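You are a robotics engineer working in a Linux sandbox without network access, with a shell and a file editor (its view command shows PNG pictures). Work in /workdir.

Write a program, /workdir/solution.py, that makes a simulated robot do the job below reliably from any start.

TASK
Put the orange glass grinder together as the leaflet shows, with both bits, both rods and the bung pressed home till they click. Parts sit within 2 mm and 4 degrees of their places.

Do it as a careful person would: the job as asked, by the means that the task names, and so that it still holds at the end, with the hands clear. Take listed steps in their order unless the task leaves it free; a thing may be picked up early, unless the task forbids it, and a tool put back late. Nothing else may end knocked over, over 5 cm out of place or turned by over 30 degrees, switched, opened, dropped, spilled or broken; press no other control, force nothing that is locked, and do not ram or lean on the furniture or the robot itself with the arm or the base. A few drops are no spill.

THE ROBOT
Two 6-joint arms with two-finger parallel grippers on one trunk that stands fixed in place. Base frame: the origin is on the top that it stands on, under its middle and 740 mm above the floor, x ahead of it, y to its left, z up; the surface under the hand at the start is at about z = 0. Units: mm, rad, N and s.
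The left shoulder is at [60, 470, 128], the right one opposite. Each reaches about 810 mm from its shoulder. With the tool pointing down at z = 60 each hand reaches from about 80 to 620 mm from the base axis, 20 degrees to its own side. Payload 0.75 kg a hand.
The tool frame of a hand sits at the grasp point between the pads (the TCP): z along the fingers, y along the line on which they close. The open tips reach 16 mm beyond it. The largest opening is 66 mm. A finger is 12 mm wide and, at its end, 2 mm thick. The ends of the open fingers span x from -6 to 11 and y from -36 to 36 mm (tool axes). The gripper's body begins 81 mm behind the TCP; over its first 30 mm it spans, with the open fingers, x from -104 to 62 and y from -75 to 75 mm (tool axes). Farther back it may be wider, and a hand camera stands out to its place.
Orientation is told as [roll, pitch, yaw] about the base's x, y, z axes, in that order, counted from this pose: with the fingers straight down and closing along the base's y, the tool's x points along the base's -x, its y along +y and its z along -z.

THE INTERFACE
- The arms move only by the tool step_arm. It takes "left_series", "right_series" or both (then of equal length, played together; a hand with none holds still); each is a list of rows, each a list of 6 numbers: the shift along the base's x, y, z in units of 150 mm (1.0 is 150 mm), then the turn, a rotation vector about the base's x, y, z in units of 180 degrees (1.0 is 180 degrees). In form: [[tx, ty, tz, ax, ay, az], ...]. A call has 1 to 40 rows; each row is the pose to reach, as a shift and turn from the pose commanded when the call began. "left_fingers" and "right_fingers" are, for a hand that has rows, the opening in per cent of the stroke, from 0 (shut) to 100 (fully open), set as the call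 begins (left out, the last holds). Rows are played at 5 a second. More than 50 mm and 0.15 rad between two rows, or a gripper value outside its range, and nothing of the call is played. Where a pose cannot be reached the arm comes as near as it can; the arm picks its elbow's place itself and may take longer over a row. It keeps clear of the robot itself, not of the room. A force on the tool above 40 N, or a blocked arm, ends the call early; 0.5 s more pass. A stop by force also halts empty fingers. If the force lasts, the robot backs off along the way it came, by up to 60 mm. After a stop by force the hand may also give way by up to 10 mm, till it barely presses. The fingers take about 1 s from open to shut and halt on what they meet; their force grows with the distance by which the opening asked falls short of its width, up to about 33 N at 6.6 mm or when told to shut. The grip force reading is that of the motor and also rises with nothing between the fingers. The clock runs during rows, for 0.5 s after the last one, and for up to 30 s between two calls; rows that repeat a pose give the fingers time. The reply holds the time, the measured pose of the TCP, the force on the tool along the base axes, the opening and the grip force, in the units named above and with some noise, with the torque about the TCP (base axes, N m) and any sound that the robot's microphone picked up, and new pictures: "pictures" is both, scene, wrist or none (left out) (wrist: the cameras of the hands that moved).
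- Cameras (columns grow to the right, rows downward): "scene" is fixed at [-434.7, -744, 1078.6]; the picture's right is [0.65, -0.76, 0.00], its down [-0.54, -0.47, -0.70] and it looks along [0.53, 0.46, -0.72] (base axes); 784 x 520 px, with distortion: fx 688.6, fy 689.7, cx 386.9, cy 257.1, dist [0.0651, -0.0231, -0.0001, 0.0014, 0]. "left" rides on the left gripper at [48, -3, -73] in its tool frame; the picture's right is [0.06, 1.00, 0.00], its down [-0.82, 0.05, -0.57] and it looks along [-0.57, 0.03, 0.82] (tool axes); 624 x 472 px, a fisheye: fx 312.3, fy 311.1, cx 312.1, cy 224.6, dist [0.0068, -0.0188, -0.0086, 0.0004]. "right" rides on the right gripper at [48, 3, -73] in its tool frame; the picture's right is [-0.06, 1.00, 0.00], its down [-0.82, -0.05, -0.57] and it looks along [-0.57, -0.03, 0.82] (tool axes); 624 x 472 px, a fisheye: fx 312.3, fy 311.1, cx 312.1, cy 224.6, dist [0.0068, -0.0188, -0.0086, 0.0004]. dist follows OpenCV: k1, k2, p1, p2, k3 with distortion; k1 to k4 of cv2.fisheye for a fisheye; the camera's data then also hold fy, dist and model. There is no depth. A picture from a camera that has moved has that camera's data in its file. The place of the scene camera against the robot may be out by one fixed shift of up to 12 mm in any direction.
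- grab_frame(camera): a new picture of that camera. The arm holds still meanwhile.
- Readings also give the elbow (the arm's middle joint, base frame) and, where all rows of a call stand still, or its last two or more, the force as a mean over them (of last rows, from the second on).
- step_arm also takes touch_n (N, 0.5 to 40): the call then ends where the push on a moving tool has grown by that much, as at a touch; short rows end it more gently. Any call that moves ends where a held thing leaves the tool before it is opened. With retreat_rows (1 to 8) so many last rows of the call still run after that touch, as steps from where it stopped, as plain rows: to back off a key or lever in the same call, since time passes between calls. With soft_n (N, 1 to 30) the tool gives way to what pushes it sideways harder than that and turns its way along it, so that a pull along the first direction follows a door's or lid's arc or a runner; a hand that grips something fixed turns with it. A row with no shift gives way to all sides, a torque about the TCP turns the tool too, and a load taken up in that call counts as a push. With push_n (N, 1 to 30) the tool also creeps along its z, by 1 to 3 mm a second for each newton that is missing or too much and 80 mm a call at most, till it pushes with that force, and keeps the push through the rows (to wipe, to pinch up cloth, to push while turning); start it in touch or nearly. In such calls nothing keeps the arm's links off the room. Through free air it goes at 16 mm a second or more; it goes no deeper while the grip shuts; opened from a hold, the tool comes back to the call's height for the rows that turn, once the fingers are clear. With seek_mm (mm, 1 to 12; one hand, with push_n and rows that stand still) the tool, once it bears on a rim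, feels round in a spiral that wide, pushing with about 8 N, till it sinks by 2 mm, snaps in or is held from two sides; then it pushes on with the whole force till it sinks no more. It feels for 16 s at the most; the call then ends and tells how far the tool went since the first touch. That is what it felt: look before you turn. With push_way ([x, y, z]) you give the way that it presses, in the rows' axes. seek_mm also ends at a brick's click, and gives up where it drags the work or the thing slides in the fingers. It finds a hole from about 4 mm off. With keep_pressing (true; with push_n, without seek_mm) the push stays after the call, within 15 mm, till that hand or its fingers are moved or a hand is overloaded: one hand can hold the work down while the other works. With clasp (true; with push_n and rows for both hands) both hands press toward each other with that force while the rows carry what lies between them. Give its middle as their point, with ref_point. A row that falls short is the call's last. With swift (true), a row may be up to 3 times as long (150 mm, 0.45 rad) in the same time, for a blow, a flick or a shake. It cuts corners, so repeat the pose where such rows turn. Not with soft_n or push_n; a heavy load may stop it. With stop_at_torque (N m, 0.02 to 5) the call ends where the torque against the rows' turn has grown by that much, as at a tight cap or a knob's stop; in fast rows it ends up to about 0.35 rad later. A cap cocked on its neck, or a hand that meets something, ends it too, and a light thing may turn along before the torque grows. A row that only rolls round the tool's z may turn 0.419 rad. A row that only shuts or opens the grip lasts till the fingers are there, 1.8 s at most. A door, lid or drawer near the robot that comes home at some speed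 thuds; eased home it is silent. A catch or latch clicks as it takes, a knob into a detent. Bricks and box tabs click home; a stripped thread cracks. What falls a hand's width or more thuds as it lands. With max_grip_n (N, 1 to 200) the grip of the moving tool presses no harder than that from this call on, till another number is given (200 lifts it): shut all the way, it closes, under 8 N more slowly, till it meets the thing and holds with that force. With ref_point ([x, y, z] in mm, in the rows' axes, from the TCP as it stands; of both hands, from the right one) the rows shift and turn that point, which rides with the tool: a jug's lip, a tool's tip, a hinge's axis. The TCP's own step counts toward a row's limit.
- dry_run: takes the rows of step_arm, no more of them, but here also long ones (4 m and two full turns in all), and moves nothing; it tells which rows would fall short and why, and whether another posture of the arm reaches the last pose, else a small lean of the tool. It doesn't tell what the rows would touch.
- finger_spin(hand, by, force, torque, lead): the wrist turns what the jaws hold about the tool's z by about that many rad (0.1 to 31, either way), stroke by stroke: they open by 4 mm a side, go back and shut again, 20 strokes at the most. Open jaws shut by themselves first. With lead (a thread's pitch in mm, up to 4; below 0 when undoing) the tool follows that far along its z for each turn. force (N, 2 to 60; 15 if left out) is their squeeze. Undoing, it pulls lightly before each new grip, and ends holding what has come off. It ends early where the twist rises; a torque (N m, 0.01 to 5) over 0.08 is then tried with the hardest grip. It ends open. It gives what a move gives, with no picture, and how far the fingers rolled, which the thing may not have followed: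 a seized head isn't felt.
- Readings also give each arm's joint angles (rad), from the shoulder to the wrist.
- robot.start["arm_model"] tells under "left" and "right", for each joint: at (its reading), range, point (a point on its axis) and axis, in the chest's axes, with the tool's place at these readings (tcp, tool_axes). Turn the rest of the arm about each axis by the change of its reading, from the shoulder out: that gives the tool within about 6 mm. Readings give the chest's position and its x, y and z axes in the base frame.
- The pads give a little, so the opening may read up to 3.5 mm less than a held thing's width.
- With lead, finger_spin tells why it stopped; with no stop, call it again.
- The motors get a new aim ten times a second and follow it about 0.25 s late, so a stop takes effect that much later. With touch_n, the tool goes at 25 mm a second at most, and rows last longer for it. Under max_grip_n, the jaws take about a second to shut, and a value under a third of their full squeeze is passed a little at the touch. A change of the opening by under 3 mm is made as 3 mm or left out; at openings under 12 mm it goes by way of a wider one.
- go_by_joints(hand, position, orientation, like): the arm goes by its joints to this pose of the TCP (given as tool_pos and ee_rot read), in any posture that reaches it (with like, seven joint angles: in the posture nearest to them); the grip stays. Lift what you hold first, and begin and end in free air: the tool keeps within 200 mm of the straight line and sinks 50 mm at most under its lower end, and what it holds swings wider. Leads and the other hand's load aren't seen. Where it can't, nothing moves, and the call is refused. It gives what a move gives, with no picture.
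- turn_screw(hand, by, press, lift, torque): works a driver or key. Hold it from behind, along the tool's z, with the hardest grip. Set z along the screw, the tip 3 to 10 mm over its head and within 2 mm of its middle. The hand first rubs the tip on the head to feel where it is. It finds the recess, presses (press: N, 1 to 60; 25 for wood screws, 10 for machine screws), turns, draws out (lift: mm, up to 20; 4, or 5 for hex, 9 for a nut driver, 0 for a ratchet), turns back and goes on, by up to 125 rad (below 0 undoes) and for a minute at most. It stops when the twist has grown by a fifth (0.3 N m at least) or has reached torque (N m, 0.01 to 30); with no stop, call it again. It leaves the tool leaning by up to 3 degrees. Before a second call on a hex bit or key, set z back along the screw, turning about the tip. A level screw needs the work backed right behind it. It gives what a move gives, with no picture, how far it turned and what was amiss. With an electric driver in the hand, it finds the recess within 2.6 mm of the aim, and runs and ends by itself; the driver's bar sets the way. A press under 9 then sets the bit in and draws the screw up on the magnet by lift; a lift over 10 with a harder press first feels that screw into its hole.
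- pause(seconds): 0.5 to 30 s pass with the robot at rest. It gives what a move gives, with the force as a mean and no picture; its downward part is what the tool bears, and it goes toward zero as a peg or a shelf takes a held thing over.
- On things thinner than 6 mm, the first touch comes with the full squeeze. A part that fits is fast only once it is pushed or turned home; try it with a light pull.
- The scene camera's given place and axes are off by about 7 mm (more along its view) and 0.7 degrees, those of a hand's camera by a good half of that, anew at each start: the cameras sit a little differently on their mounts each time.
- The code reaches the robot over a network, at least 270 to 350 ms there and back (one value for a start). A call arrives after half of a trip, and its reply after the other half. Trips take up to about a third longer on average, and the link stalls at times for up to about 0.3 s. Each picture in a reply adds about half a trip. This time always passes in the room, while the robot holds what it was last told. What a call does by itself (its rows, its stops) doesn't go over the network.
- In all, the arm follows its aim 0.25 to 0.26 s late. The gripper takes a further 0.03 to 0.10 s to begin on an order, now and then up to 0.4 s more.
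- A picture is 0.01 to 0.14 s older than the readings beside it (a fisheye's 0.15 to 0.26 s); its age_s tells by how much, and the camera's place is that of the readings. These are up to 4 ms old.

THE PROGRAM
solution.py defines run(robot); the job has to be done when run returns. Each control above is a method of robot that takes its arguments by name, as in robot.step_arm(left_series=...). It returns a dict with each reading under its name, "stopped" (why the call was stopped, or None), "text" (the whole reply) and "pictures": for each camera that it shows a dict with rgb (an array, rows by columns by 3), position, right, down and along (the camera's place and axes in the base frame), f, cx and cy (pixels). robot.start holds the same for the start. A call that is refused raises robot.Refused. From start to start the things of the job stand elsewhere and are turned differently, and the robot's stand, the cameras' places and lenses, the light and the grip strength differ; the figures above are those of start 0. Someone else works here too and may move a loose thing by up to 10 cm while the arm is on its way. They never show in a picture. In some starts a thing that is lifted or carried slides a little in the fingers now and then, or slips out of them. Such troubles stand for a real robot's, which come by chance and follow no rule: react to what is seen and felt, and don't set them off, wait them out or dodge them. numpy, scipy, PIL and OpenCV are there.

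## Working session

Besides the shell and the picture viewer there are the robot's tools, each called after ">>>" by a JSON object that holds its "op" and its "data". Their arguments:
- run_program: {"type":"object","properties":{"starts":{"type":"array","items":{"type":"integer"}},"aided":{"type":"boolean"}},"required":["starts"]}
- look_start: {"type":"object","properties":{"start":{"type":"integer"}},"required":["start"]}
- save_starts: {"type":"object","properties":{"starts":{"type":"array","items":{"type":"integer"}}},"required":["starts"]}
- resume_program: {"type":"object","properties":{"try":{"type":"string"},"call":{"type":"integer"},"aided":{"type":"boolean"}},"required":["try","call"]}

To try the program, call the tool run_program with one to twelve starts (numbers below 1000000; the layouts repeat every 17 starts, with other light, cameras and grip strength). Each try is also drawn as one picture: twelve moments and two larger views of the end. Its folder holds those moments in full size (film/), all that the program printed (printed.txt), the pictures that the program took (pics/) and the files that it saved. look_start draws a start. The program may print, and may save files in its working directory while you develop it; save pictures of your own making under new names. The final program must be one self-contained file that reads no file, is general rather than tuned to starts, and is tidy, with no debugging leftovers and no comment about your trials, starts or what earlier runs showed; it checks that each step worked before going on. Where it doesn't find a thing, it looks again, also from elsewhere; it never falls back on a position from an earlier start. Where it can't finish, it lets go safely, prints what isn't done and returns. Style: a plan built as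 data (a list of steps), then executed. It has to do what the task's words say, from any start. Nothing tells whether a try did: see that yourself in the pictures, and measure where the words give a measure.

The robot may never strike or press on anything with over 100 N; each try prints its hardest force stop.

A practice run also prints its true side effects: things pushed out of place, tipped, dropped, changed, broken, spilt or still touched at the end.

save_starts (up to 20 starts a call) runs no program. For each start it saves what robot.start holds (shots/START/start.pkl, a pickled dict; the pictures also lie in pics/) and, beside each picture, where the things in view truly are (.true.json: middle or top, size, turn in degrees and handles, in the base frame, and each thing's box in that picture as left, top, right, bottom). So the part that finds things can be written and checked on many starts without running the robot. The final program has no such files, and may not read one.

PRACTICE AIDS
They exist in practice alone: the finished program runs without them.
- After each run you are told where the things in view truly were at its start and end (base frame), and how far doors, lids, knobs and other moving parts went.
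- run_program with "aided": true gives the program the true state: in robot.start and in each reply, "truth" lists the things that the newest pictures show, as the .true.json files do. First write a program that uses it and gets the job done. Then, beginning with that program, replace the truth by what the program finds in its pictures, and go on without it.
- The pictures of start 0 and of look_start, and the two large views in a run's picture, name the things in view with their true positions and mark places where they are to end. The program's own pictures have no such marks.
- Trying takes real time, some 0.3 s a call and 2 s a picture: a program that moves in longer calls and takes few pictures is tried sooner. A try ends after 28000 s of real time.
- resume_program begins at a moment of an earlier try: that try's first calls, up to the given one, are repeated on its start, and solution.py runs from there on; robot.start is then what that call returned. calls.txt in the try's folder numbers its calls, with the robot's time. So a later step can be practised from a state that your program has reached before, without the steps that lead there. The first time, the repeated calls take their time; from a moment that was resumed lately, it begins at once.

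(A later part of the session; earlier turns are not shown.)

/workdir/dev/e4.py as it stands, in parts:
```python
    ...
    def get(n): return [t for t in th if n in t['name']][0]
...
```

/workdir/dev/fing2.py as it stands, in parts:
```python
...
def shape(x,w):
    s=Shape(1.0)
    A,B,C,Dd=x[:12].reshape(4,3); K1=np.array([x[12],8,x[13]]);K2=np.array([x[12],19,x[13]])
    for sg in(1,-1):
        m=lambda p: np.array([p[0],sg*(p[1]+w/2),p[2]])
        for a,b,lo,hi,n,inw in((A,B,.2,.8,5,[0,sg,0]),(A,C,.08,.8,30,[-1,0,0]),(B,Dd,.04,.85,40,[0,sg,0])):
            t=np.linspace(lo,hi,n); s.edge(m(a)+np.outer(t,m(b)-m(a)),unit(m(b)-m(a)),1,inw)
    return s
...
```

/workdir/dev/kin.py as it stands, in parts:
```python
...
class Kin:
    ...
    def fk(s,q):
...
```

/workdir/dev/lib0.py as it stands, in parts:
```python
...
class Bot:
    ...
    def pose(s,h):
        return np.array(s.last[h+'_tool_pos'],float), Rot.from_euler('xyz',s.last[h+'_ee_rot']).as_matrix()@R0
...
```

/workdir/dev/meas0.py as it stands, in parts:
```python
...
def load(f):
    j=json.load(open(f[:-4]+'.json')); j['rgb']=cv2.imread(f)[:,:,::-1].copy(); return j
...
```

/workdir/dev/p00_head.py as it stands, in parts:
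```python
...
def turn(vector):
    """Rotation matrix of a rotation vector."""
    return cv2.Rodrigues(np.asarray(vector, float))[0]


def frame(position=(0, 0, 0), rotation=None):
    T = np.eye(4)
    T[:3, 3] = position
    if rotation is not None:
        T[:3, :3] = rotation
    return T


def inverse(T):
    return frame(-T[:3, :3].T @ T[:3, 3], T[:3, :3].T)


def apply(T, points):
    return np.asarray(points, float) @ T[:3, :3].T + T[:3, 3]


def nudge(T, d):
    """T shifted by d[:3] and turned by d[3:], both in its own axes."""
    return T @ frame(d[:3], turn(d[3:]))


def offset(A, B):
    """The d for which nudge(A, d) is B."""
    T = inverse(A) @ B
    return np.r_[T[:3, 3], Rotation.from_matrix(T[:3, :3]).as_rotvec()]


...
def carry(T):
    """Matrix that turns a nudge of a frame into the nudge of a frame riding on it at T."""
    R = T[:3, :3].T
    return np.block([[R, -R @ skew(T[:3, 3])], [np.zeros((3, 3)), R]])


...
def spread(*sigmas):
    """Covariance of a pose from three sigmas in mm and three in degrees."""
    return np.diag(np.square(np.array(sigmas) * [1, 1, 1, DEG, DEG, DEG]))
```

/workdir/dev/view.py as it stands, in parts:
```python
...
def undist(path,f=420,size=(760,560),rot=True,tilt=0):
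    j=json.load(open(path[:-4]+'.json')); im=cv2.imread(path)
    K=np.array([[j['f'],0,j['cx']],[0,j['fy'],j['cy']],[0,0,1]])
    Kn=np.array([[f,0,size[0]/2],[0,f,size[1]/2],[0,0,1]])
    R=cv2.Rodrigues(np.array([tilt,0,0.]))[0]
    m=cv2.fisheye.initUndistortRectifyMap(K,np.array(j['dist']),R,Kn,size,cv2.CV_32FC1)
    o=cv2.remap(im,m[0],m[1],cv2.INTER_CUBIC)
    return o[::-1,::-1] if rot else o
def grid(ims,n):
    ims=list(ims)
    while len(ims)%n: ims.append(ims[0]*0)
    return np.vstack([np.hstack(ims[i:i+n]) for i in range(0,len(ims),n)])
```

View /workdir/start0/pics/000_scene.png

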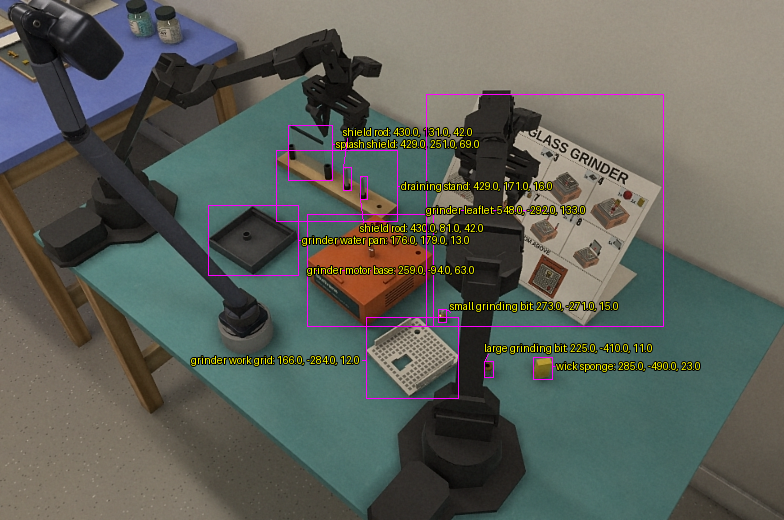

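```bash
cd /workdir; ls runs/00[234]_start1/pics | head -150 | tr '\n' ' '; ls tmp; cat dev/view.py
```

```text
runs/002_start1/pics: 000_left.json 000_left.png 000_right.json 000_right.png 000_scene.json 000_scene.png  runs/003_start1/pics: 000_left.json 000_left.png 000_right.json 000_right.png 000_scene.json 000_scene.png 002_right.json 002_right.png 005_right.json 005_right.png 007_right.json 007_right.png 010_right.json 010_right.png 012_right.json 012_right.png 015_right.json 015_right.png 018_right.json 018_right.png 020_right.json 020_right.png 023_right.json 023_right.png 025_right.json 025_right.png  runs/004_start1/pics: 000_left.json 000_left.png 000_right.json 000_right.png 000_scene.json 000_scene.png 006_right.json 006_right.png 010_right.json 010_right.png 013_right.json 013_right.png 018_right.json 018_right.png 022_right.json 022_right.png 027_right.json 027_right.png 032_right.json 032_right.png 037_right.json 037_right.png 042_right.json 042_right.png 047_right.json 047_right.png 052_right.json 052_right.png 057_right.json 057_right.png 062_left.json 062_left.png 067_left.json 067_left.png 073_left.json 073_left.png 078_left.json 078_left.png 081_left.json 081_left.png 086_left.json 086_left.png 091_left.json 091_left.png 096_left.json 096_left.png a.png
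b.png
c.png
m0.png
m1.png
m2.png
truth.txt
import cv2, numpy as np, json, glob, sys
def undist(path,f=420,size=(760,560),rot=True,tilt=0):
    j=json.load(open(path[:-4]+'.json')); im=cv2.imread(path)
    K=np.array([[j['f'],0,j['cx']],[0,j['fy'],j['cy']],[0,0,1]])
    Kn=np.array([[f,0,size[0]/2],[0,f,size[1]/2],[0,0,1]])
    R=cv2.Rodrigues(np.array([tilt,0,0.]))[0]
    m=cv2.fisheye.initUndistortRectifyMap(K,np.array(j['dist']),R,Kn,size,cv2.CV_32FC1)
    o=cv2.remap(im,m[0],m[1],cv2.INTER_CUBIC)
    return o[::-1,::-1] if rot else o
def grid(ims,n):
    ims=list(ims)
    while len(ims)%n: ims.append(ims[0]*0)
    return np.vstack([np.hstack(ims[i:i+n]) for i in range(0,len(ims),n)])
```

View /workdir/shots/0/pics/000_right.png

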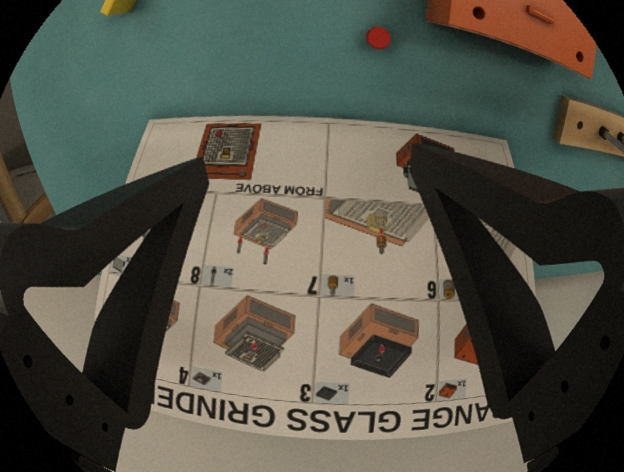

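```bash
cd /workdir/dev; export OMP_NUM_THREADS=1; python -c "
from view import *
import glob
fs=sorted(glob.glob('../runs/003_start1/pics/0[0-9][0-9]_right.png'))
print(fs)
cv2.imwrite('../tmp/a.png',grid([cv2.convertScaleAbs(undist(f,300,(480,380)),alpha=1.3) for f in fs],4))
"
```

```text
['../runs/003_start1/pics/000_right.png', '../runs/003_start1/pics/002_right.png', '../runs/003_start1/pics/005_right.png', '../runs/003_start1/pics/007_right.png', '../runs/003_start1/pics/010_right.png', '../runs/003_start1/pics/012_right.png', '../runs/003_start1/pics/015_right.png', '../runs/003_start1/pics/018_right.png', '../runs/003_start1/pics/020_right.png', '../runs/003_start1/pics/023_right.png', '../runs/003_start1/pics/025_right.png']
```

View /workdir/tmp/a.png

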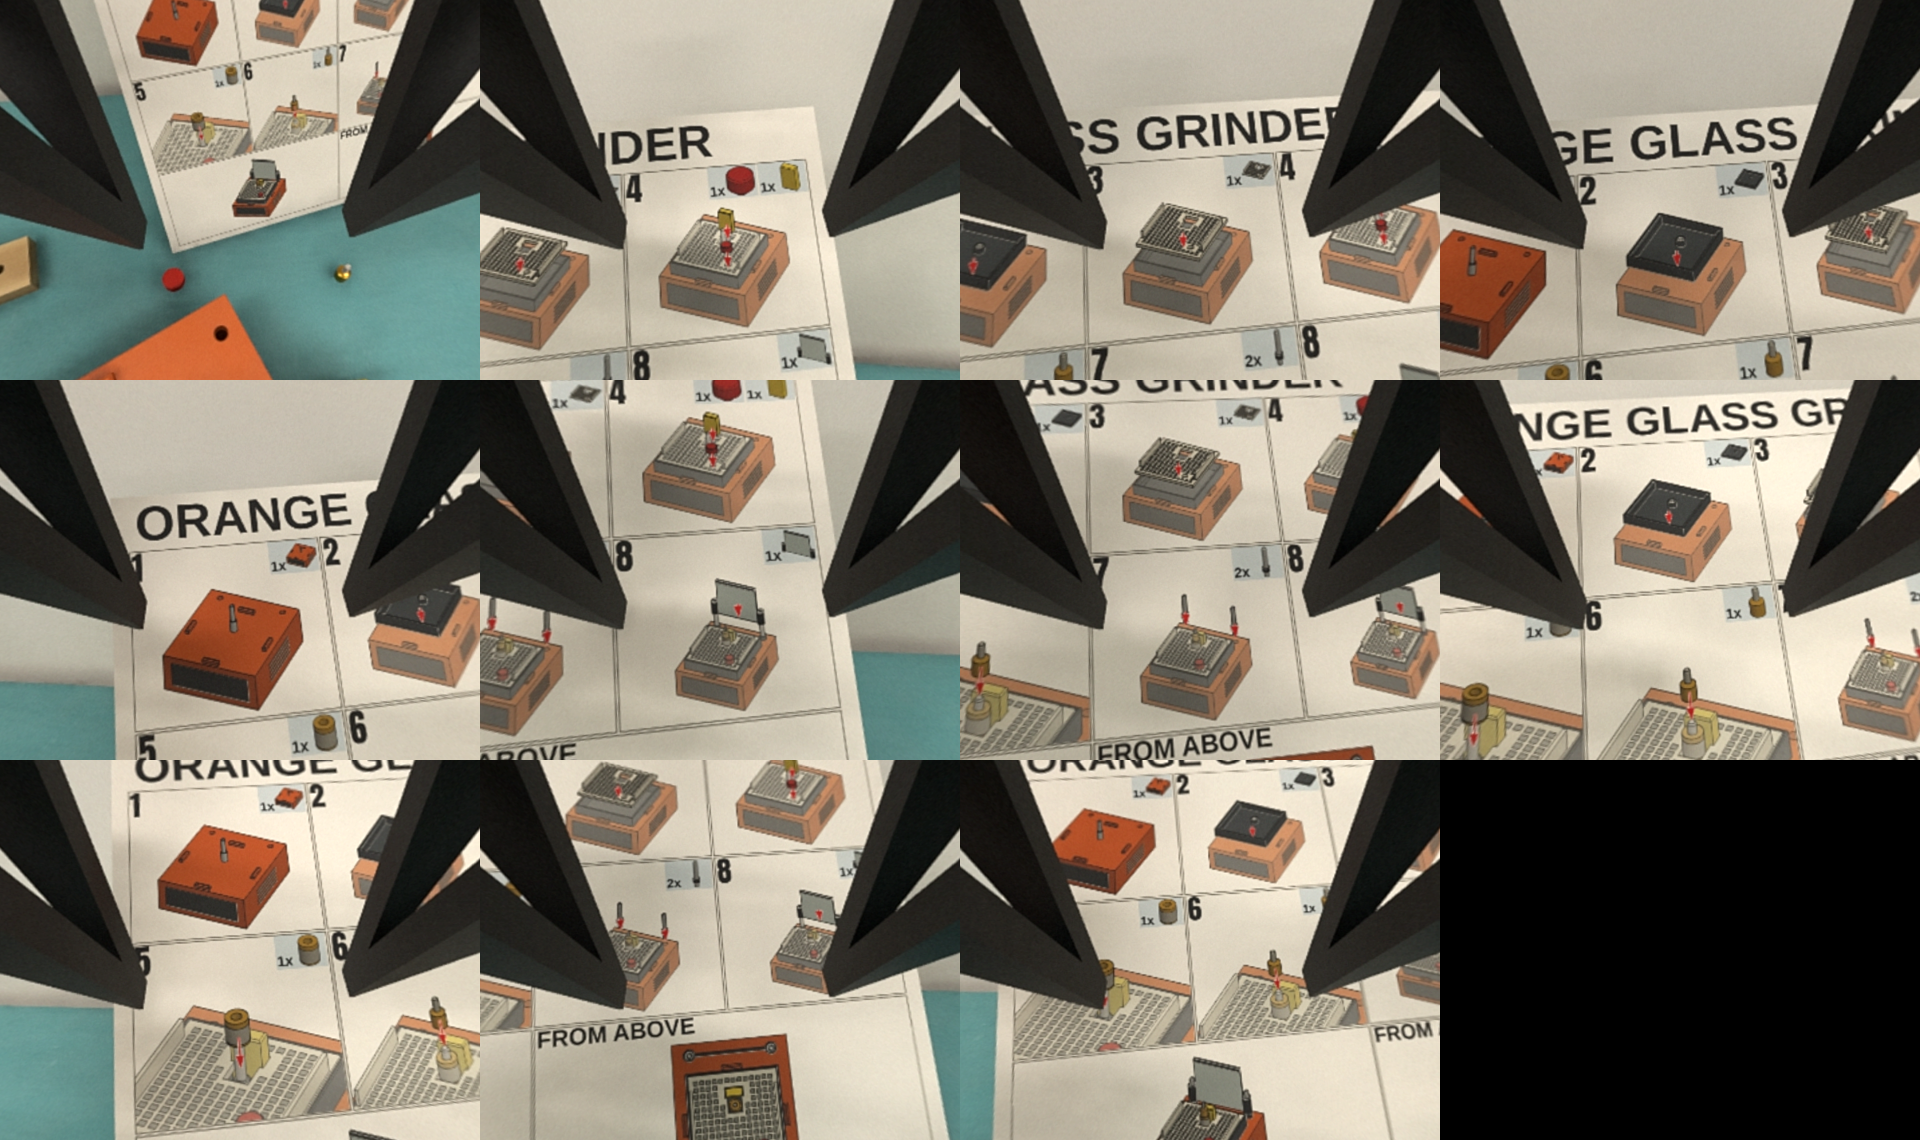

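```bash
cd /workdir/dev; export OMP_NUM_THREADS=1; cat > /tmp/a.py <<'E'
from core import *
from kin import *
for st in range(17):
    S=pickle.load(open(f'../shots/{st}/start.pkl','rb'))
    o=[]
    for h in('left','right'):
        K=Kin(S['arm_model'][h],S['chest position'])
        p,R,J,P,A=K.fk(np.array([0,0,np.pi/2,0,0,0]))
        o+=[p,P[1],S[h+'_tool_pos']]
    print(st,S['chest position'],np.round(np.array(S['chest axes'])[0],4),*o)
print(S['arm_model']['left']); print({k:v for k,v in S['pictures']['left'].items() if k!='rgb'})
print({k:v for k,v in S.items() if k not in('pictures','left','right','scene','arm_model')})
th={}
for st in range(17):
    for c in('scene','left','right'):
        for t in json.load(open(f'../shots/{st}/pics/000_{c}.true.json'))['things']: th[st,t['name']]=t
for st in range(17):
    b=th[st,'grinder motor base']; T=frame(b['centre'][:2]+[0],turn(EZ*b['yaw']*DEG))
    d=lambda p,s: int(np.hypot(*(apply(T,p)[:2]-[60,470*s])))
    az=lambda p,s: int((np.degrees(np.arctan2(*(apply(T,p)[:2]-[60,470*s])[::-1]))-b['yaw'])%360)
    print(st,b['centre'][:2],b['yaw'],'shaft L/R',d([0,5,0],1),d([0,5,0],-1),'az in base',az([0,5,0],1),az([0,5,0],-1),'sockets L',d([60,78,0],1),d([-60,78,0],1),'R',d([60,78,0],-1),d([-60,78,0],-1),'bung',th.get((st,'filler bung'),{}).get('centre'))
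E
python /tmp/a.py 2>&1 || PYTHONPATH=. python /tmp/a.py
```

```text
Traceback (most recent call last):
  File "/tmp/a.py", line 1, in <module>
    from core import *
ModuleNotFoundError: No module named 'core'Traceback (most recent call last):
  File "/tmp/a.py", line 1, in <module>
    from core import *
  File "/workdir/dev/core.py", line 3, in <module>
    for _f in sorted(glob.glob(_d+'/p[0-9][0-9]_*.py')): exec(compile(open(_f).read(),_f,'exec'))
                                                         ~~~~^^^^^^^^^^^^^^^^^^^^^^^^^^^^^^^^^^^^
  File "/workdir/dev/p00_head.py", line 3, in <module>
    import cv2
ModuleNotFoundError: No module named 'cv2'
```

```bash
cd /workdir/dev; export OMP_NUM_THREADS=1; echo $PYTHONPATH; python - < /tmp/a.py
```

```text
0 [0.2, -0.1, 128.1] [ 1. -0.  0.] [619.6  469.96 428.25] [ 60.2 469.9 128.1] [348.4, 66.3, 248.0] [ 619.59 -470.03  428.13] [  60.2 -470.1  128.1] [388.2, -287.7, 249.8]
1 [0.2, 0.1, 128.1] [ 1. -0.  0.] [619.47 470.11 428.13] [ 60.2 470.1 128.1] [329.1, 130.9, 249.6] [ 619.43 -469.9   428.22] [  60.2 -469.9  128.1] [336.1, -111.2, 250.2]
2 [-0.0, -0.1, 127.9] [1. 0. 0.] [619.37 469.95 428.09] [ 60.  469.9 127.9] [346.8, 75.7, 248.4] [ 619.27 -470.14  428.02] [  60.  -470.1  127.9] [304.9, -179.4, 250.1]
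3 [-0.0, 0.0, 127.9] [ 1. -0.  0.] [619.23 470.02 428.07] [ 60.  470.  127.9] [263.6, 122.2, 294.8] [ 619.29 -469.98  427.9 ] [  60.  -470.   127.9] [334.6, -116.6, 249.6]
4 [-0.1, 0.2, 128.1] [ 1. -0.  0.] [619.12 470.16 428.2 ] [ 59.9 470.2 128.1] [338.9, 105.4, 269.2] [ 619.22 -469.78  428.2 ] [  59.9 -469.8  128.1] [327.9, -134.0, 249.0]
5 [-0.1, -0.0, 128.0] [ 1. -0.  0.] [619.19 469.97 428.07] [ 59.9 470.  128. ] [326.4, 138.3, 272.2] [ 619.12 -470.07  428.15] [  59.9 -470.   128. ] [328.2, -133.9, 249.4]
6 [0.1, 0.0, 127.9] [ 1. -0.  0.] [619.5  470.1  428.03] [ 60.1 470.  127.9] [279.9, 76.0, 287.3] [ 619.47 -469.95  428.03] [  60.1 -470.   127.9] [313.5, -165.2, 250.9]
7 [-0.0, -0.0, 127.9] [ 1. -0.  0.] [619.33 470.01 428.06] [ 60.  470.  127.9] [340.0, 101.9, 248.6] [ 619.39 -469.95  428.03] [  60.  -470.   127.9] [308.3, -175.6, 249.4]
8 [0.1, 0.0, 128.0] [ 1. -0.  0.] [619.38 470.06 428.01] [ 60.1 470.  128. ] [366.4, 256.3, 250.4] [ 619.32 -469.97  428.22] [  60.1 -470.   128. ] [348.6, -64.3, 248.2]
9 [-0.0, 0.2, 127.9] [ 1. -0.  0.] [619.18 470.19 428.07] [ 60.  470.2 127.9] [338.6, 103.9, 248.6] [ 619.29 -469.78  427.88] [  60.  -469.8  127.9] [327.7, -133.7, 282.0]
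10 [0.1, -0.1, 127.8] [ 1. -0.  0.] [619.36 469.97 427.79] [ 60.1 469.9 127.8] [329.7, 131.7, 250.0] [ 619.32 -470.18  427.94] [  60.1 -470.1  127.8] [271.9, -100.0, 295.1]
11 [-0.1, -0.1, 128.0] [1. 0. 0.] [619.23 469.97 428.2 ] [ 59.9 469.9 128. ] [399.3, 301.8, 250.6] [ 619.27 -470.13  428.09] [  59.9 -470.1  128. ] [300.4, -470.2, 326.0]
12 [0.2, -0.1, 128.1] [ 1. -0.  0.] [619.53 469.83 428.2 ] [ 60.2 469.9 128.1] [348.4, 65.7, 249.1] [ 619.46 -470.2   428.2 ] [  60.2 -470.1  128.1] [308.2, -174.7, 250.2]
13 [-0.0, 0.0, 128.1] [1. 0. 0.] [619.31 469.92 428.16] [ 60.  470.  128.1] [296.8, 334.9, 352.0] [ 619.26 -469.99  428.28] [  60.  -470.   128.1] [300.2, -470.3, 326.2]
14 [0.1, 0.0, 127.9] [ 1. -0.  0.] [619.33 470.09 428.05] [ 60.1 470.  127.9] [346.8, 234.0, 249.8] [ 619.34 -469.92  427.89] [  60.1 -470.   127.9] [347.9, -68.6, 247.9]
15 [-0.2, 0.0, 128.1] [1. 0. 0.] [619.05 469.96 428.27] [ 59.8 470.  128.1] [328.5, 132.9, 249.6] [ 619.04 -470.01  428.21] [  59.8 -470.   128.1] [341.1, -95.5, 248.7]
16 [0.0, 0.1, 128.0] [ 1. -0.  0.] [619.3  470.1  428.07] [ 60.  470.1 128. ] [337.5, 108.9, 248.8] [ 619.26 -469.91  428.09] [  60.  -469.9  128. ] [314.9, -161.9, 249.6]
{'at': [0.91577, 0.37106, 0.0, 0.9896, 0.00017, 1.79367, 0.91368], 'range': [[-3.05433, 3.05433], [-1.81514, 1.22173], [0.0, 0.0], [0.03491, 3.10669], [-3.05433, 3.05433], [-1.8326, 2.19911], [-3.05433, 3.05433]], 'point': [[60.0, 470.0, -48.0], [60.0, 470.0, 0.0], [60.0, 470.0, 0.0], [160.1, 339.7, 258.0], [279.2, 184.6, 299.7], [338.8, 107.0, 320.6], [338.0, 108.1, 215.9]], 'axis': [[0.0, 0.0, -1.0], [0.7931, 0.6091, 0.0], [0.0, 0.0, 0.0], [0.7931, 0.6091, 0.0], [-0.5957, 0.7756, -0.2086], [0.7931, 0.6091, -0.0003], [0.0079, -0.0099, 0.9999]], 'slides': [False, False, False, False, False, False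, False], 'tcp': [337.3, 109.0, 120.9], 'tool_axes': [[-1.0, 0.0014, 0.0071], [0.0015, 1.0, 0.0099], [-0.0071, 0.0099, -0.9999]]}
{'position': array([288.9, 106. , 322.5]), 'right': array([-0.06,  1.  ,  0.01]), 'down': array([0.82, 0.04, 0.57]), 'along': array([ 0.57,  0.04, -0.82]), 'f': 312.3, 'cx': 312.1, 'cy': 224.6, 'fy': 311.1, 'dist': array([ 0.01, -0.02, -0.01,  0.  ]), 'model': 'fisheye', 'age_s': 0.216}
{'stopped': None, 'text': 'clock: 0.0\nleft_tool_pos: [337.5, 108.9, 248.8]\nleft_ee_rot: [0.01, 0.007, -0.002]\nleft_force: [-0.3, 0.7, 0.5]\nleft_moment: [0.04, 0.01, 0.0]\nleft_grip_width: 66.0\nleft_finger_force: 0.2\nleft_joint angles: [0.916, 0.372, 0.0, 0.99, 0.0, 1.794, 0.913]\nleft_elbow: [159.9, 339.9, 386.0]\nright_tool_pos: [314.9, -161.9, 249.6]\nright_ee_rot: [-0.009, 0.007, 0.0]\nright_force: [-0.3, -0.3, -0.3]\nright_moment: [-0.01, 0.02, 0.02]\nright_grip_width: 66.0\nright_finger_force: 0.1\nright_joint angles: [0.88, 0.152, 0.0, 1.307, 0.0, 1.695, 0.878]\nright_elbow: [126.2, -390.1, 416.0]\nchest position: [0.0, 0.1, 128.0]\nchest axes: [[1.0, -0.0002, 0.0], [0.0002, 1.0, 0.0], [0.0, 0.0, 1.0]]', 'clock': 0.0, 'left_tool_pos': [337.5, 108.9, 248.8], 'left_ee_rot': [0.01, 0.007, -0.002], 'left_force': [-0.3, 0.7, 0.5], 'left_moment': [0.04, 0.01, 0.0], 'left_grip_width': 66.0, 'left_finger_force': 0.2, 'left_joint angles': [0.916, 0.372, 0.0, 0.99, 0.0, 1.794, 0.913], 'left_elbow': [159.9, 339.9, 386.0], 'right_tool_pos': [314.9, -161.9, 249.6], 'right_ee_rot': [-0.009, 0.007, 0.0], 'right_force': [-0.3, -0.3, -0.3], 'right_moment': [-0.01, 0.02, 0.02], 'right_grip_width': 66.0, 'right_finger_force': 0.1, 'right_joint angles': [0.88, 0.152, 0.0, 1.307, 0.0, 1.695, 0.878], 'right_elbow': [126.2, -390.1, 416.0], 'chest position': [0.0, 0.1, 128.0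], 'chest axes': [[1.0, -0.0002, 0.0], [0.0002, 1.0, 0.0], [0.0, 0.0, 1.0]]}
0 [259.0, -94.0] -96.0 shaft L/R 600 427 az in base 25 157 sockets L 687 585 R 409 512 bung [366.0, -235.0, 10.0]
1 [244.0, -48.0] -155.0 shaft L/R 554 457 az in base 84 220 sockets L 635 625 R 364 464 bung [397.0, -46.0, 10.0]
2 [194.0, -37.0] -91.0 shaft L/R 525 454 az in base 16 163 sockets L 606 496 R 427 535 bung [99.0, 83.0, 10.0]
3 [171.0, -6.0] 173.0 shaft L/R 493 472 az in base 109 263 sockets L 547 583 R 396 412 bung [436.0, 185.0, 11.0]
4 [315.0, -50.0] -90.0 shaft L/R 581 493 az in base 26 148 sockets L 668 567 R 490 584 bung [229.0, 74.0, 10.0]
5 [191.0, -59.0] -79.0 shaft L/R 545 433 az in base 3 150 sockets L 613 495 R 427 522 bung [123.0, 90.0, 10.0]
6 [252.0, -98.0] -6.0 shaft L/R 595 423 az in base 294 68 sockets L 560 504 R 513 477 bung [401.0, -34.0, 10.0]
7 [291.0, -43.0] -95.0 shaft L/R 565 487 az in base 29 156 sockets L 654 556 R 471 573 bung [458.0, 41.0, 10.0]
8 [398.0, 32.0] 98.0 shaft L/R 550 601 az in base 209 318 sockets L 464 575 R 605 508 bung [262.0, 1.0, 10.0]
9 [343.0, -50.0] -83.0 shaft L/R 593 509 az in base 22 138 sockets L 678 572 R 521 603 bung [368.0, 389.0, 10.0]
10 [260.0, -42.0] -20.0 shaft L/R 545 477 az in base 311 85 sockets L 539 451 R 557 548 bung [469.0, 298.0, 10.0]
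11 [230.0, 59.0] 155.0 shaft L/R 448 550 az in base 137 277 sockets L 463 541 R 490 473 bung [407.0, -68.0, 10.0]
12 [173.0, 2.0] -91.0 shaft L/R 482 486 az in base 15 166 sockets L 562 452 R 452 564 bung [235.0, 355.0, 10.0]
13 [177.0, 54.0] -85.0 shaft L/R 433 538 az in base 11 161 sockets L 509 397 R 511 620 bung [218.0, 232.0, 10.0]
14 [282.0, 36.0] -100.0 shaft L/R 490 553 az in base 37 165 sockets L 582 496 R 520 632 bung [429.0, 410.0, 10.0]
15 [206.0, 21.0] -169.0 shaft L/R 477 507 az in base 96 242 sockets L 546 559 R 415 479 bung [356.0, 128.0, 10.0]
16 [210.0, -46.0] -86.0 shaft L/R 538 451 az in base 12 155 sockets L 615 503 R 436 537 bung [394.0, 41.0, 10.0]
```

```bash
cd /workdir/dev; cat > p40_arm.py <<'E'


# ------------------------------------------------------------------ the arms

UPPER_ARM, FOREARM, HAND = np.array([59.55, 0, 300.0]), 300.0, 199.75
TOOL_AXES = np.array([[0, 0, 1], [0, 1, 0], [-1, 0, 0.0]])
LOW = np.array([-3.05, -1.81, -1.33, -3.05, 0.0, -3.05])
HIGH = np.array([3.05, 1.22, 1.53, 3.05, 2.19, 3.05])
MM_PER_RAD = np.array([450, 500, 400, 200, 200, 100.0])


def about(axis, angles):
    """Rotation matrices about the x, y or z axis (0, 1, 2) for an array of angles."""
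    R = np.zeros(np.shape(angles) + (3, 3))
    i, j = (axis + 1) % 3, (axis + 2) % 3
    R[..., axis, axis] = 1
    R[..., i, i] = R[..., j, j] = np.cos(angles)
    R[..., j, i] = np.sin(angles)
    R[..., i, j] = -np.sin(angles)
    return R


def links(q):
    """Elbow, wrist and tool frame, counted from the shoulder, for one or many sets of joint angles."""
    upper = about(2, q[..., 0]) @ about(1, q[..., 1])
    lower = upper @ about(1, q[..., 2])
    hand = lower @ about(0, q[..., 3]) @ about(1, q[..., 4]) @ about(0, q[..., 5])
    elbow = upper @ UPPER_ARM
    wrist = elbow + FOREARM * lower[..., 0]
    T = np.zeros(q.shape[:-1] + (4, 4))
    T[..., :3, :3], T[..., :3, 3], T[..., 3, 3] = hand @ TOOL_AXES, wrist + HAND * hand[..., 0], 1
    return elbow, wrist, T


def forward(q):
    return links(q)[2]


def backward(T):
    """Joint angles for tool frames counted from the shoulder; out of reach, the arm is stretched."""
    wrist = T[..., :3, 3] - HAND * T[..., :3, 2]
    far, upper = np.linalg.norm(wrist, axis=-1), np.linalg.norm(UPPER_ARM)
    rise = np.arcsin(wrist[..., 2] / far)
    at_shoulder = np.arccos(np.clip((upper ** 2 + far ** 2 - FOREARM ** 2) / (2 * upper * far), -1, 1))
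    at_wrist = np.arccos(np.clip((FOREARM ** 2 + far ** 2 - upper ** 2) / (2 * FOREARM * far), -1, 1))
    waist = np.arctan2(wrist[..., 1], wrist[..., 0])
    shoulder = np.arctan2(UPPER_ARM[2], UPPER_ARM[0]) - rise - at_shoulder
    R = about(1, rise - at_wrist) @ about(2, -waist) @ T[..., :3, :3] @ TOOL_AXES.T
    return np.stack([waist, shoulder, at_wrist - rise - shoulder, np.arctan2(R[..., 1, 0], -R[..., 2, 0]),
                     np.arccos(np.clip(R[..., 0, 0], -1, 1)), np.arctan2(R[..., 0, 1], R[..., 0, 2])], -1)


def jacobian(q):
    """The nudge of the tool for a turn of each joint."""
    T = inverse(forward(q)) @ forward(q + 1e-6 * np.eye(6))
    return np.c_[T[:, :3, 3], T[:, 2, 1], T[:, 0, 2], T[:, 1, 0]].T / 1e-6


class Arm:
    """One arm in its own joint angles. A joint sticks till its aim leads it by its play."""

    def __init__(self, robot, name):
        self.robot, self.name = robot, name
        self.side = 1 if name == "left" else -1
        self.shoulder = frame(np.add(robot.start["arm_model"][name]["point"][1], robot.start["chest position"]))
        self.play = np.array([3, 18, 9, 4.5, 4, 4]) * 1e-3
        self.read(robot.start)
        self.aim = self.joints.copy()

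    def read(self, reply):
        self.reply = reply
        rotation = Rotation.from_euler("xyz", reply[self.name + "_ee_rot"]).as_matrix() @ np.diag([-1, 1, -1])
        self.joints = backward(inverse(self.shoulder) @ frame(reply[self.name + "_tool_pos"], rotation))
        self.opening = reply[self.name + "_grip_width"]
        self.force = np.array(reply[self.name + "_force"])

    def lead(self, path):
        """Aims that take the joints along the path in spite of their play."""
        aims, anchor, lag = [], self.joints, self.aim - self.joints
        for q in path:
            moved = np.abs(q - anchor) * MM_PER_RAD > 0.15
            lag, anchor = np.where(moved, np.sign(q - anchor) * self.play, lag), np.where(moved, q, anchor)
            aims.append(anchor + lag)
        return np.array(aims)

    def send(self, aims, opening=None, **options):
        """Plays the aims, with rows put in where they lie too far apart; tells why it stopped early."""
        rows = [self.aim]
        for aim in aims:
            d = offset(forward(rows[-1]), forward(aim))
            n = int(max(np.linalg.norm(d[:3]) / 46, np.linalg.norm(d[3:]) / 0.14)) + 1
            rows += list(np.linspace(rows[-1], aim, n + 1)[1:])
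        rows = np.array(rows[1:])
        if opening is not None:
            options[self.name + "_fingers"] = float(np.clip(opening / 0.66, 0, 100))
        while len(rows):
            start, T = forward(self.aim), forward(rows[:40])
            turns = Rotation.from_matrix(T[:, :3, :3] @ start[:3, :3].T).as_rotvec()
            n = int(np.argmax(np.r_[np.linalg.norm(turns, axis=1), 4] > 2.9))
            series = np.c_[(T[:, :3, 3] - start[:3, 3]) / 150, turns / np.pi][:n]
            self.read(self.robot.step_arm(**{self.name + "_series": series.tolist()}, **options))
            self.aim, rows = rows[n - 1], rows[n:]
            if self.reply["stopped"]:
                self.aim = self.joints.copy()
                return self.reply["stopped"]
        return None

    def follow(self, path, rest=2, **options):
        """Moves through free air along the path of joint angles."""
        before = self.joints
        aims = self.lead(path)
        stopped = self.send(np.vstack([aims] + [aims[-1]] * rest), **options)
        if not stopped:
            way = np.sign(aims[-1] - path[-1])
            driven = (np.abs(self.joints - before) * MM_PER_RAD > 0.3) & (np.abs(aims[-1] - path[-1]) > 0.99 * self.play)
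            lag = np.where(driven, way * self.play, np.clip(self.aim - self.joints, -self.play, self.play))
            self.aim = self.joints + lag
        return stopped
E
cat > p50_belief.py <<'E'


# ------------------------------------------------------------------ where things are

class Belief:
    """A tree of frames with one joint covariance (a Kalman filter): arms, cameras and things.

    An arm's true tool is its foot, then its joints with their fixed errors, then a small bend
    that changes with posture.
    """

    BEND = spread(0.8, 0.8, 0.8, 0.2, 0.2, 0.2)

    def __init__(self, arms):
        self.pose, self.parent, self.slot, self.P = {}, {}, {}, np.zeros((0, 0))
        self.errors, self.joints = {}, {}
        for arm in arms:
            self.errors[arm.name + " joints"], self.joints[arm.name + " joints"] = np.zeros(6), arm.joints
            self.place(arm.name + " foot", arm.shoulder, None, spread(2, 2, 2, 0.4, 0.4, 0.4))
            self.place(arm.name + " joints", np.eye(4), arm.name + " foot", np.diag(np.square(np.array([1.2, 0.7, 0.7, 3, 1.8, 2]) * DEG)))
            self.place(arm.name, np.eye(4), arm.name + " joints", self.BEND)

    def place(self, name, pose, parent, covariance):
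        """Puts a frame at a pose on its parent and forgets what was known of it."""
        if name not in self.slot:
            self.slot[name] = slice(len(self.P), len(self.P) + 6)
            self.P = np.pad(self.P, (0, 6))
        s = self.slot[name]
        self.pose[name], self.parent[name] = pose, parent
        self.P[s], self.P[:, s] = 0, 0
        self.P[s, s] = covariance

    def loosen(self, name, covariance, axes=None):
        """Allows for an unseen move; the covariance is in the axes of that pose in the frame."""
        A = np.eye(6) if axes is None else carry(inverse(axes))
        self.P[self.slot[name], self.slot[name]] += A @ covariance @ A.T

    def track(self, arm):
        """Takes over the arm's joint readings."""
        key, s = arm.name + " joints", self.slot[arm.name]
        keep = np.exp(-np.linalg.norm(arm.joints - self.joints[key]) / 1.5)
        self.joints[key] = arm.joints
        self.pose[arm.name] = nudge(np.eye(4), keep * offset(np.eye(4), self.pose[arm.name]))
        self.P[s] *= keep
        self.P[:, s] *= keep
        self.P[s, s] += (1 - keep ** 2) * self.BEND

    def chain(self, name):
        if name is None:
            return np.eye(4), np.zeros((6, len(self.P)))
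        T, J = self.chain(self.parent[name])
        step, own = self.pose[name], np.eye(6)
        if name in self.errors:
            q = self.joints[name] + self.errors[name]
            step, own = forward(q), jacobian(q)
        J = carry(step) @ J
        J[:, self.slot[name]] += own
        return T @ step, J

    def relation(self, name, seen_from):
        (A, JA), (B, JB) = self.chain(seen_from), self.chain(name)
        T = inverse(A) @ B
        return T, JB - carry(T) @ JA

    def where(self, name, seen_from=None):
        return self.relation(name, seen_from)[0]

    def doubt(self, name, seen_from=None):
        H = self.relation(name, seen_from)[1]
        return H @ self.P @ H.T

    def hang(self, name, parent):
        """From now on the frame rides on another parent."""
        T, H = self.relation(name, parent)
        F = np.eye(len(self.P))
        F[self.slot[name]] = H
        self.pose[name], self.parent[name], self.P = T, parent, F @ self.P @ F.T

    def observe(self, name, seen_from, pose, info, pull=np.zeros(6), blur=np.zeros((6, 6))):
        """Takes in a measured pose with its normal equations; blur is an error that they leave out."""
        T, H = self.relation(name, seen_from)
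        gain = self.P @ H.T @ np.linalg.inv(np.eye(6) + info @ (H @ self.P @ H.T + blur))
        change = gain @ (info @ offset(T, pose) + pull)
        self.P -= gain @ info @ H @ self.P
        self.P = (self.P + self.P.T) / 2
        for key, s in self.slot.items():
            if key in self.errors:
                self.errors[key] = self.errors[key] + change[s]
            else:
                self.pose[key] = nudge(self.pose[key], change[s])

    def joints_for(self, hand, tools):
        """The joint readings that put the true tool at these poses."""
        return backward(inverse(self.pose[hand + " foot"]) @ tools @ inverse(self.pose[hand])) - self.errors[hand + " joints"]

    def links_at(self, hand, q):
        """The true elbow, wrist and tool for joint readings."""
        foot = self.pose[hand + " foot"]
        elbow, wrist, T = links(q + self.errors[hand + " joints"])
        return apply(foot, elbow), apply(foot, wrist), foot @ T @ self.pose[hand]
E
export OMP_NUM_THREADS=1; python - <<'E'
from core import *
S=pickle.load(open('../shots/3/start.pkl','rb'))
class R: start=S
for h in('left','right'):
    a=Arm(R,h); print(a.joints,S[h+'_joint angles'], (a.shoulder@forward(a.joints))[:3,3],S[h+'_tool_pos'])
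q=np.array([.3,.2,-.4,1,1.2,-2]); print(backward(forward(q))); print(jacobian(q))
E
cat ../runs/005_start1/calls.txt | head -20; cat e3.py
```

```text
[-1.04  0.2  -0.48  0.    1.87 -1.04] [1.042, 0.199, 0.0, 1.087, 0.0, 1.868, 1.04] [263.6 122.2 294.8] [263.6, 122.2, 294.8]
[ 0.91  0.34 -0.53 -0.    1.77  0.91] [0.911, 0.339, 0.0, 1.038, -0.002, 1.777, 0.909] [ 334.6 -116.6  249.6] [334.6, -116.6, 249.6]
[ 0.3  0.2 -0.4  1.   1.2 -2. ]
[[-391.72  431.12  215.57 -169.29  -83.13    0.  ]
 [ 140.04  158.09  281.94  -77.48  181.63    0.  ]
 [ 323.11  329.25  151.07   -0.     -0.      0.  ]
 [  -0.59   -0.62   -0.62    0.39   -0.91    0.  ]
 [  -0.69    0.05    0.05   -0.85   -0.42    0.  ]
 [  -0.42    0.78    0.78    0.36    0.      1.  ]]
1 2.3 s step_arm
2 4.8 s step_arm
3 6.1 s step_arm
4 7.4 s step_arm
5 8.7 s step_arm
6 10.0 s step_arm
7 11.3 s step_arm
8 12.6 s step_arm
9 13.8 s step_arm
10 15.1 s step_arm
11 16.4 s step_arm
12 17.7 s step_arm
13 19.0 s step_arm
14 20.2 s step_arm
15 21.5 s step_arm
16 22.8 s step_arm
17 24.1 s step_arm
18 25.4 s step_arm
19 26.7 s step_arm
20 27.9 s step_arm
def run(robot):
    b=Bot(robot)
    h='right'
    b.move('left',[300,300,250])
    b.move(h,[250,-60,190],hold=3)
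    L=[]
    cmd=np.zeros(6)
    def rel(d,tag,n=2,rows=None):
        nonlocal cmd
        d=np.array(d,float)
        sc=np.r_[[150]*3,[np.pi]*3]
        rr=[list(map(float,d/sc))]*n if rows is None else [list(map(float,np.array(x)/sc)) for x in rows]
        r=b.step(right_series=rr)
        cmd=cmd+d
        L.append((tag,cmd.copy(),{k:v for k,v in r.items() if k not in('truth','pictures')}))
    for ax in range(3):
        e=np.zeros(6); e[ax]=1
        for s,n in((1,10),(-1,20),(1,10)):
            for i in range(n): rel(e*s*1.5,f'ax{ax}')
    for i in range(4): 
        r=robot.pause(seconds=1.0); L.append(('pause',cmd.copy(),{k:v for k,v in r.items() if k not in('truth','pictures')}))
    for ax in range(3,6):
        e=np.zeros(6); e[ax]=1
        for s,n in((1,5),(-1,10),(1,5)):
            for i in range(n): rel(e*s*0.008,f'ax{ax}')
    pickle.dump((robot.start['arm_model'],L),open('log.pkl','wb'))
```

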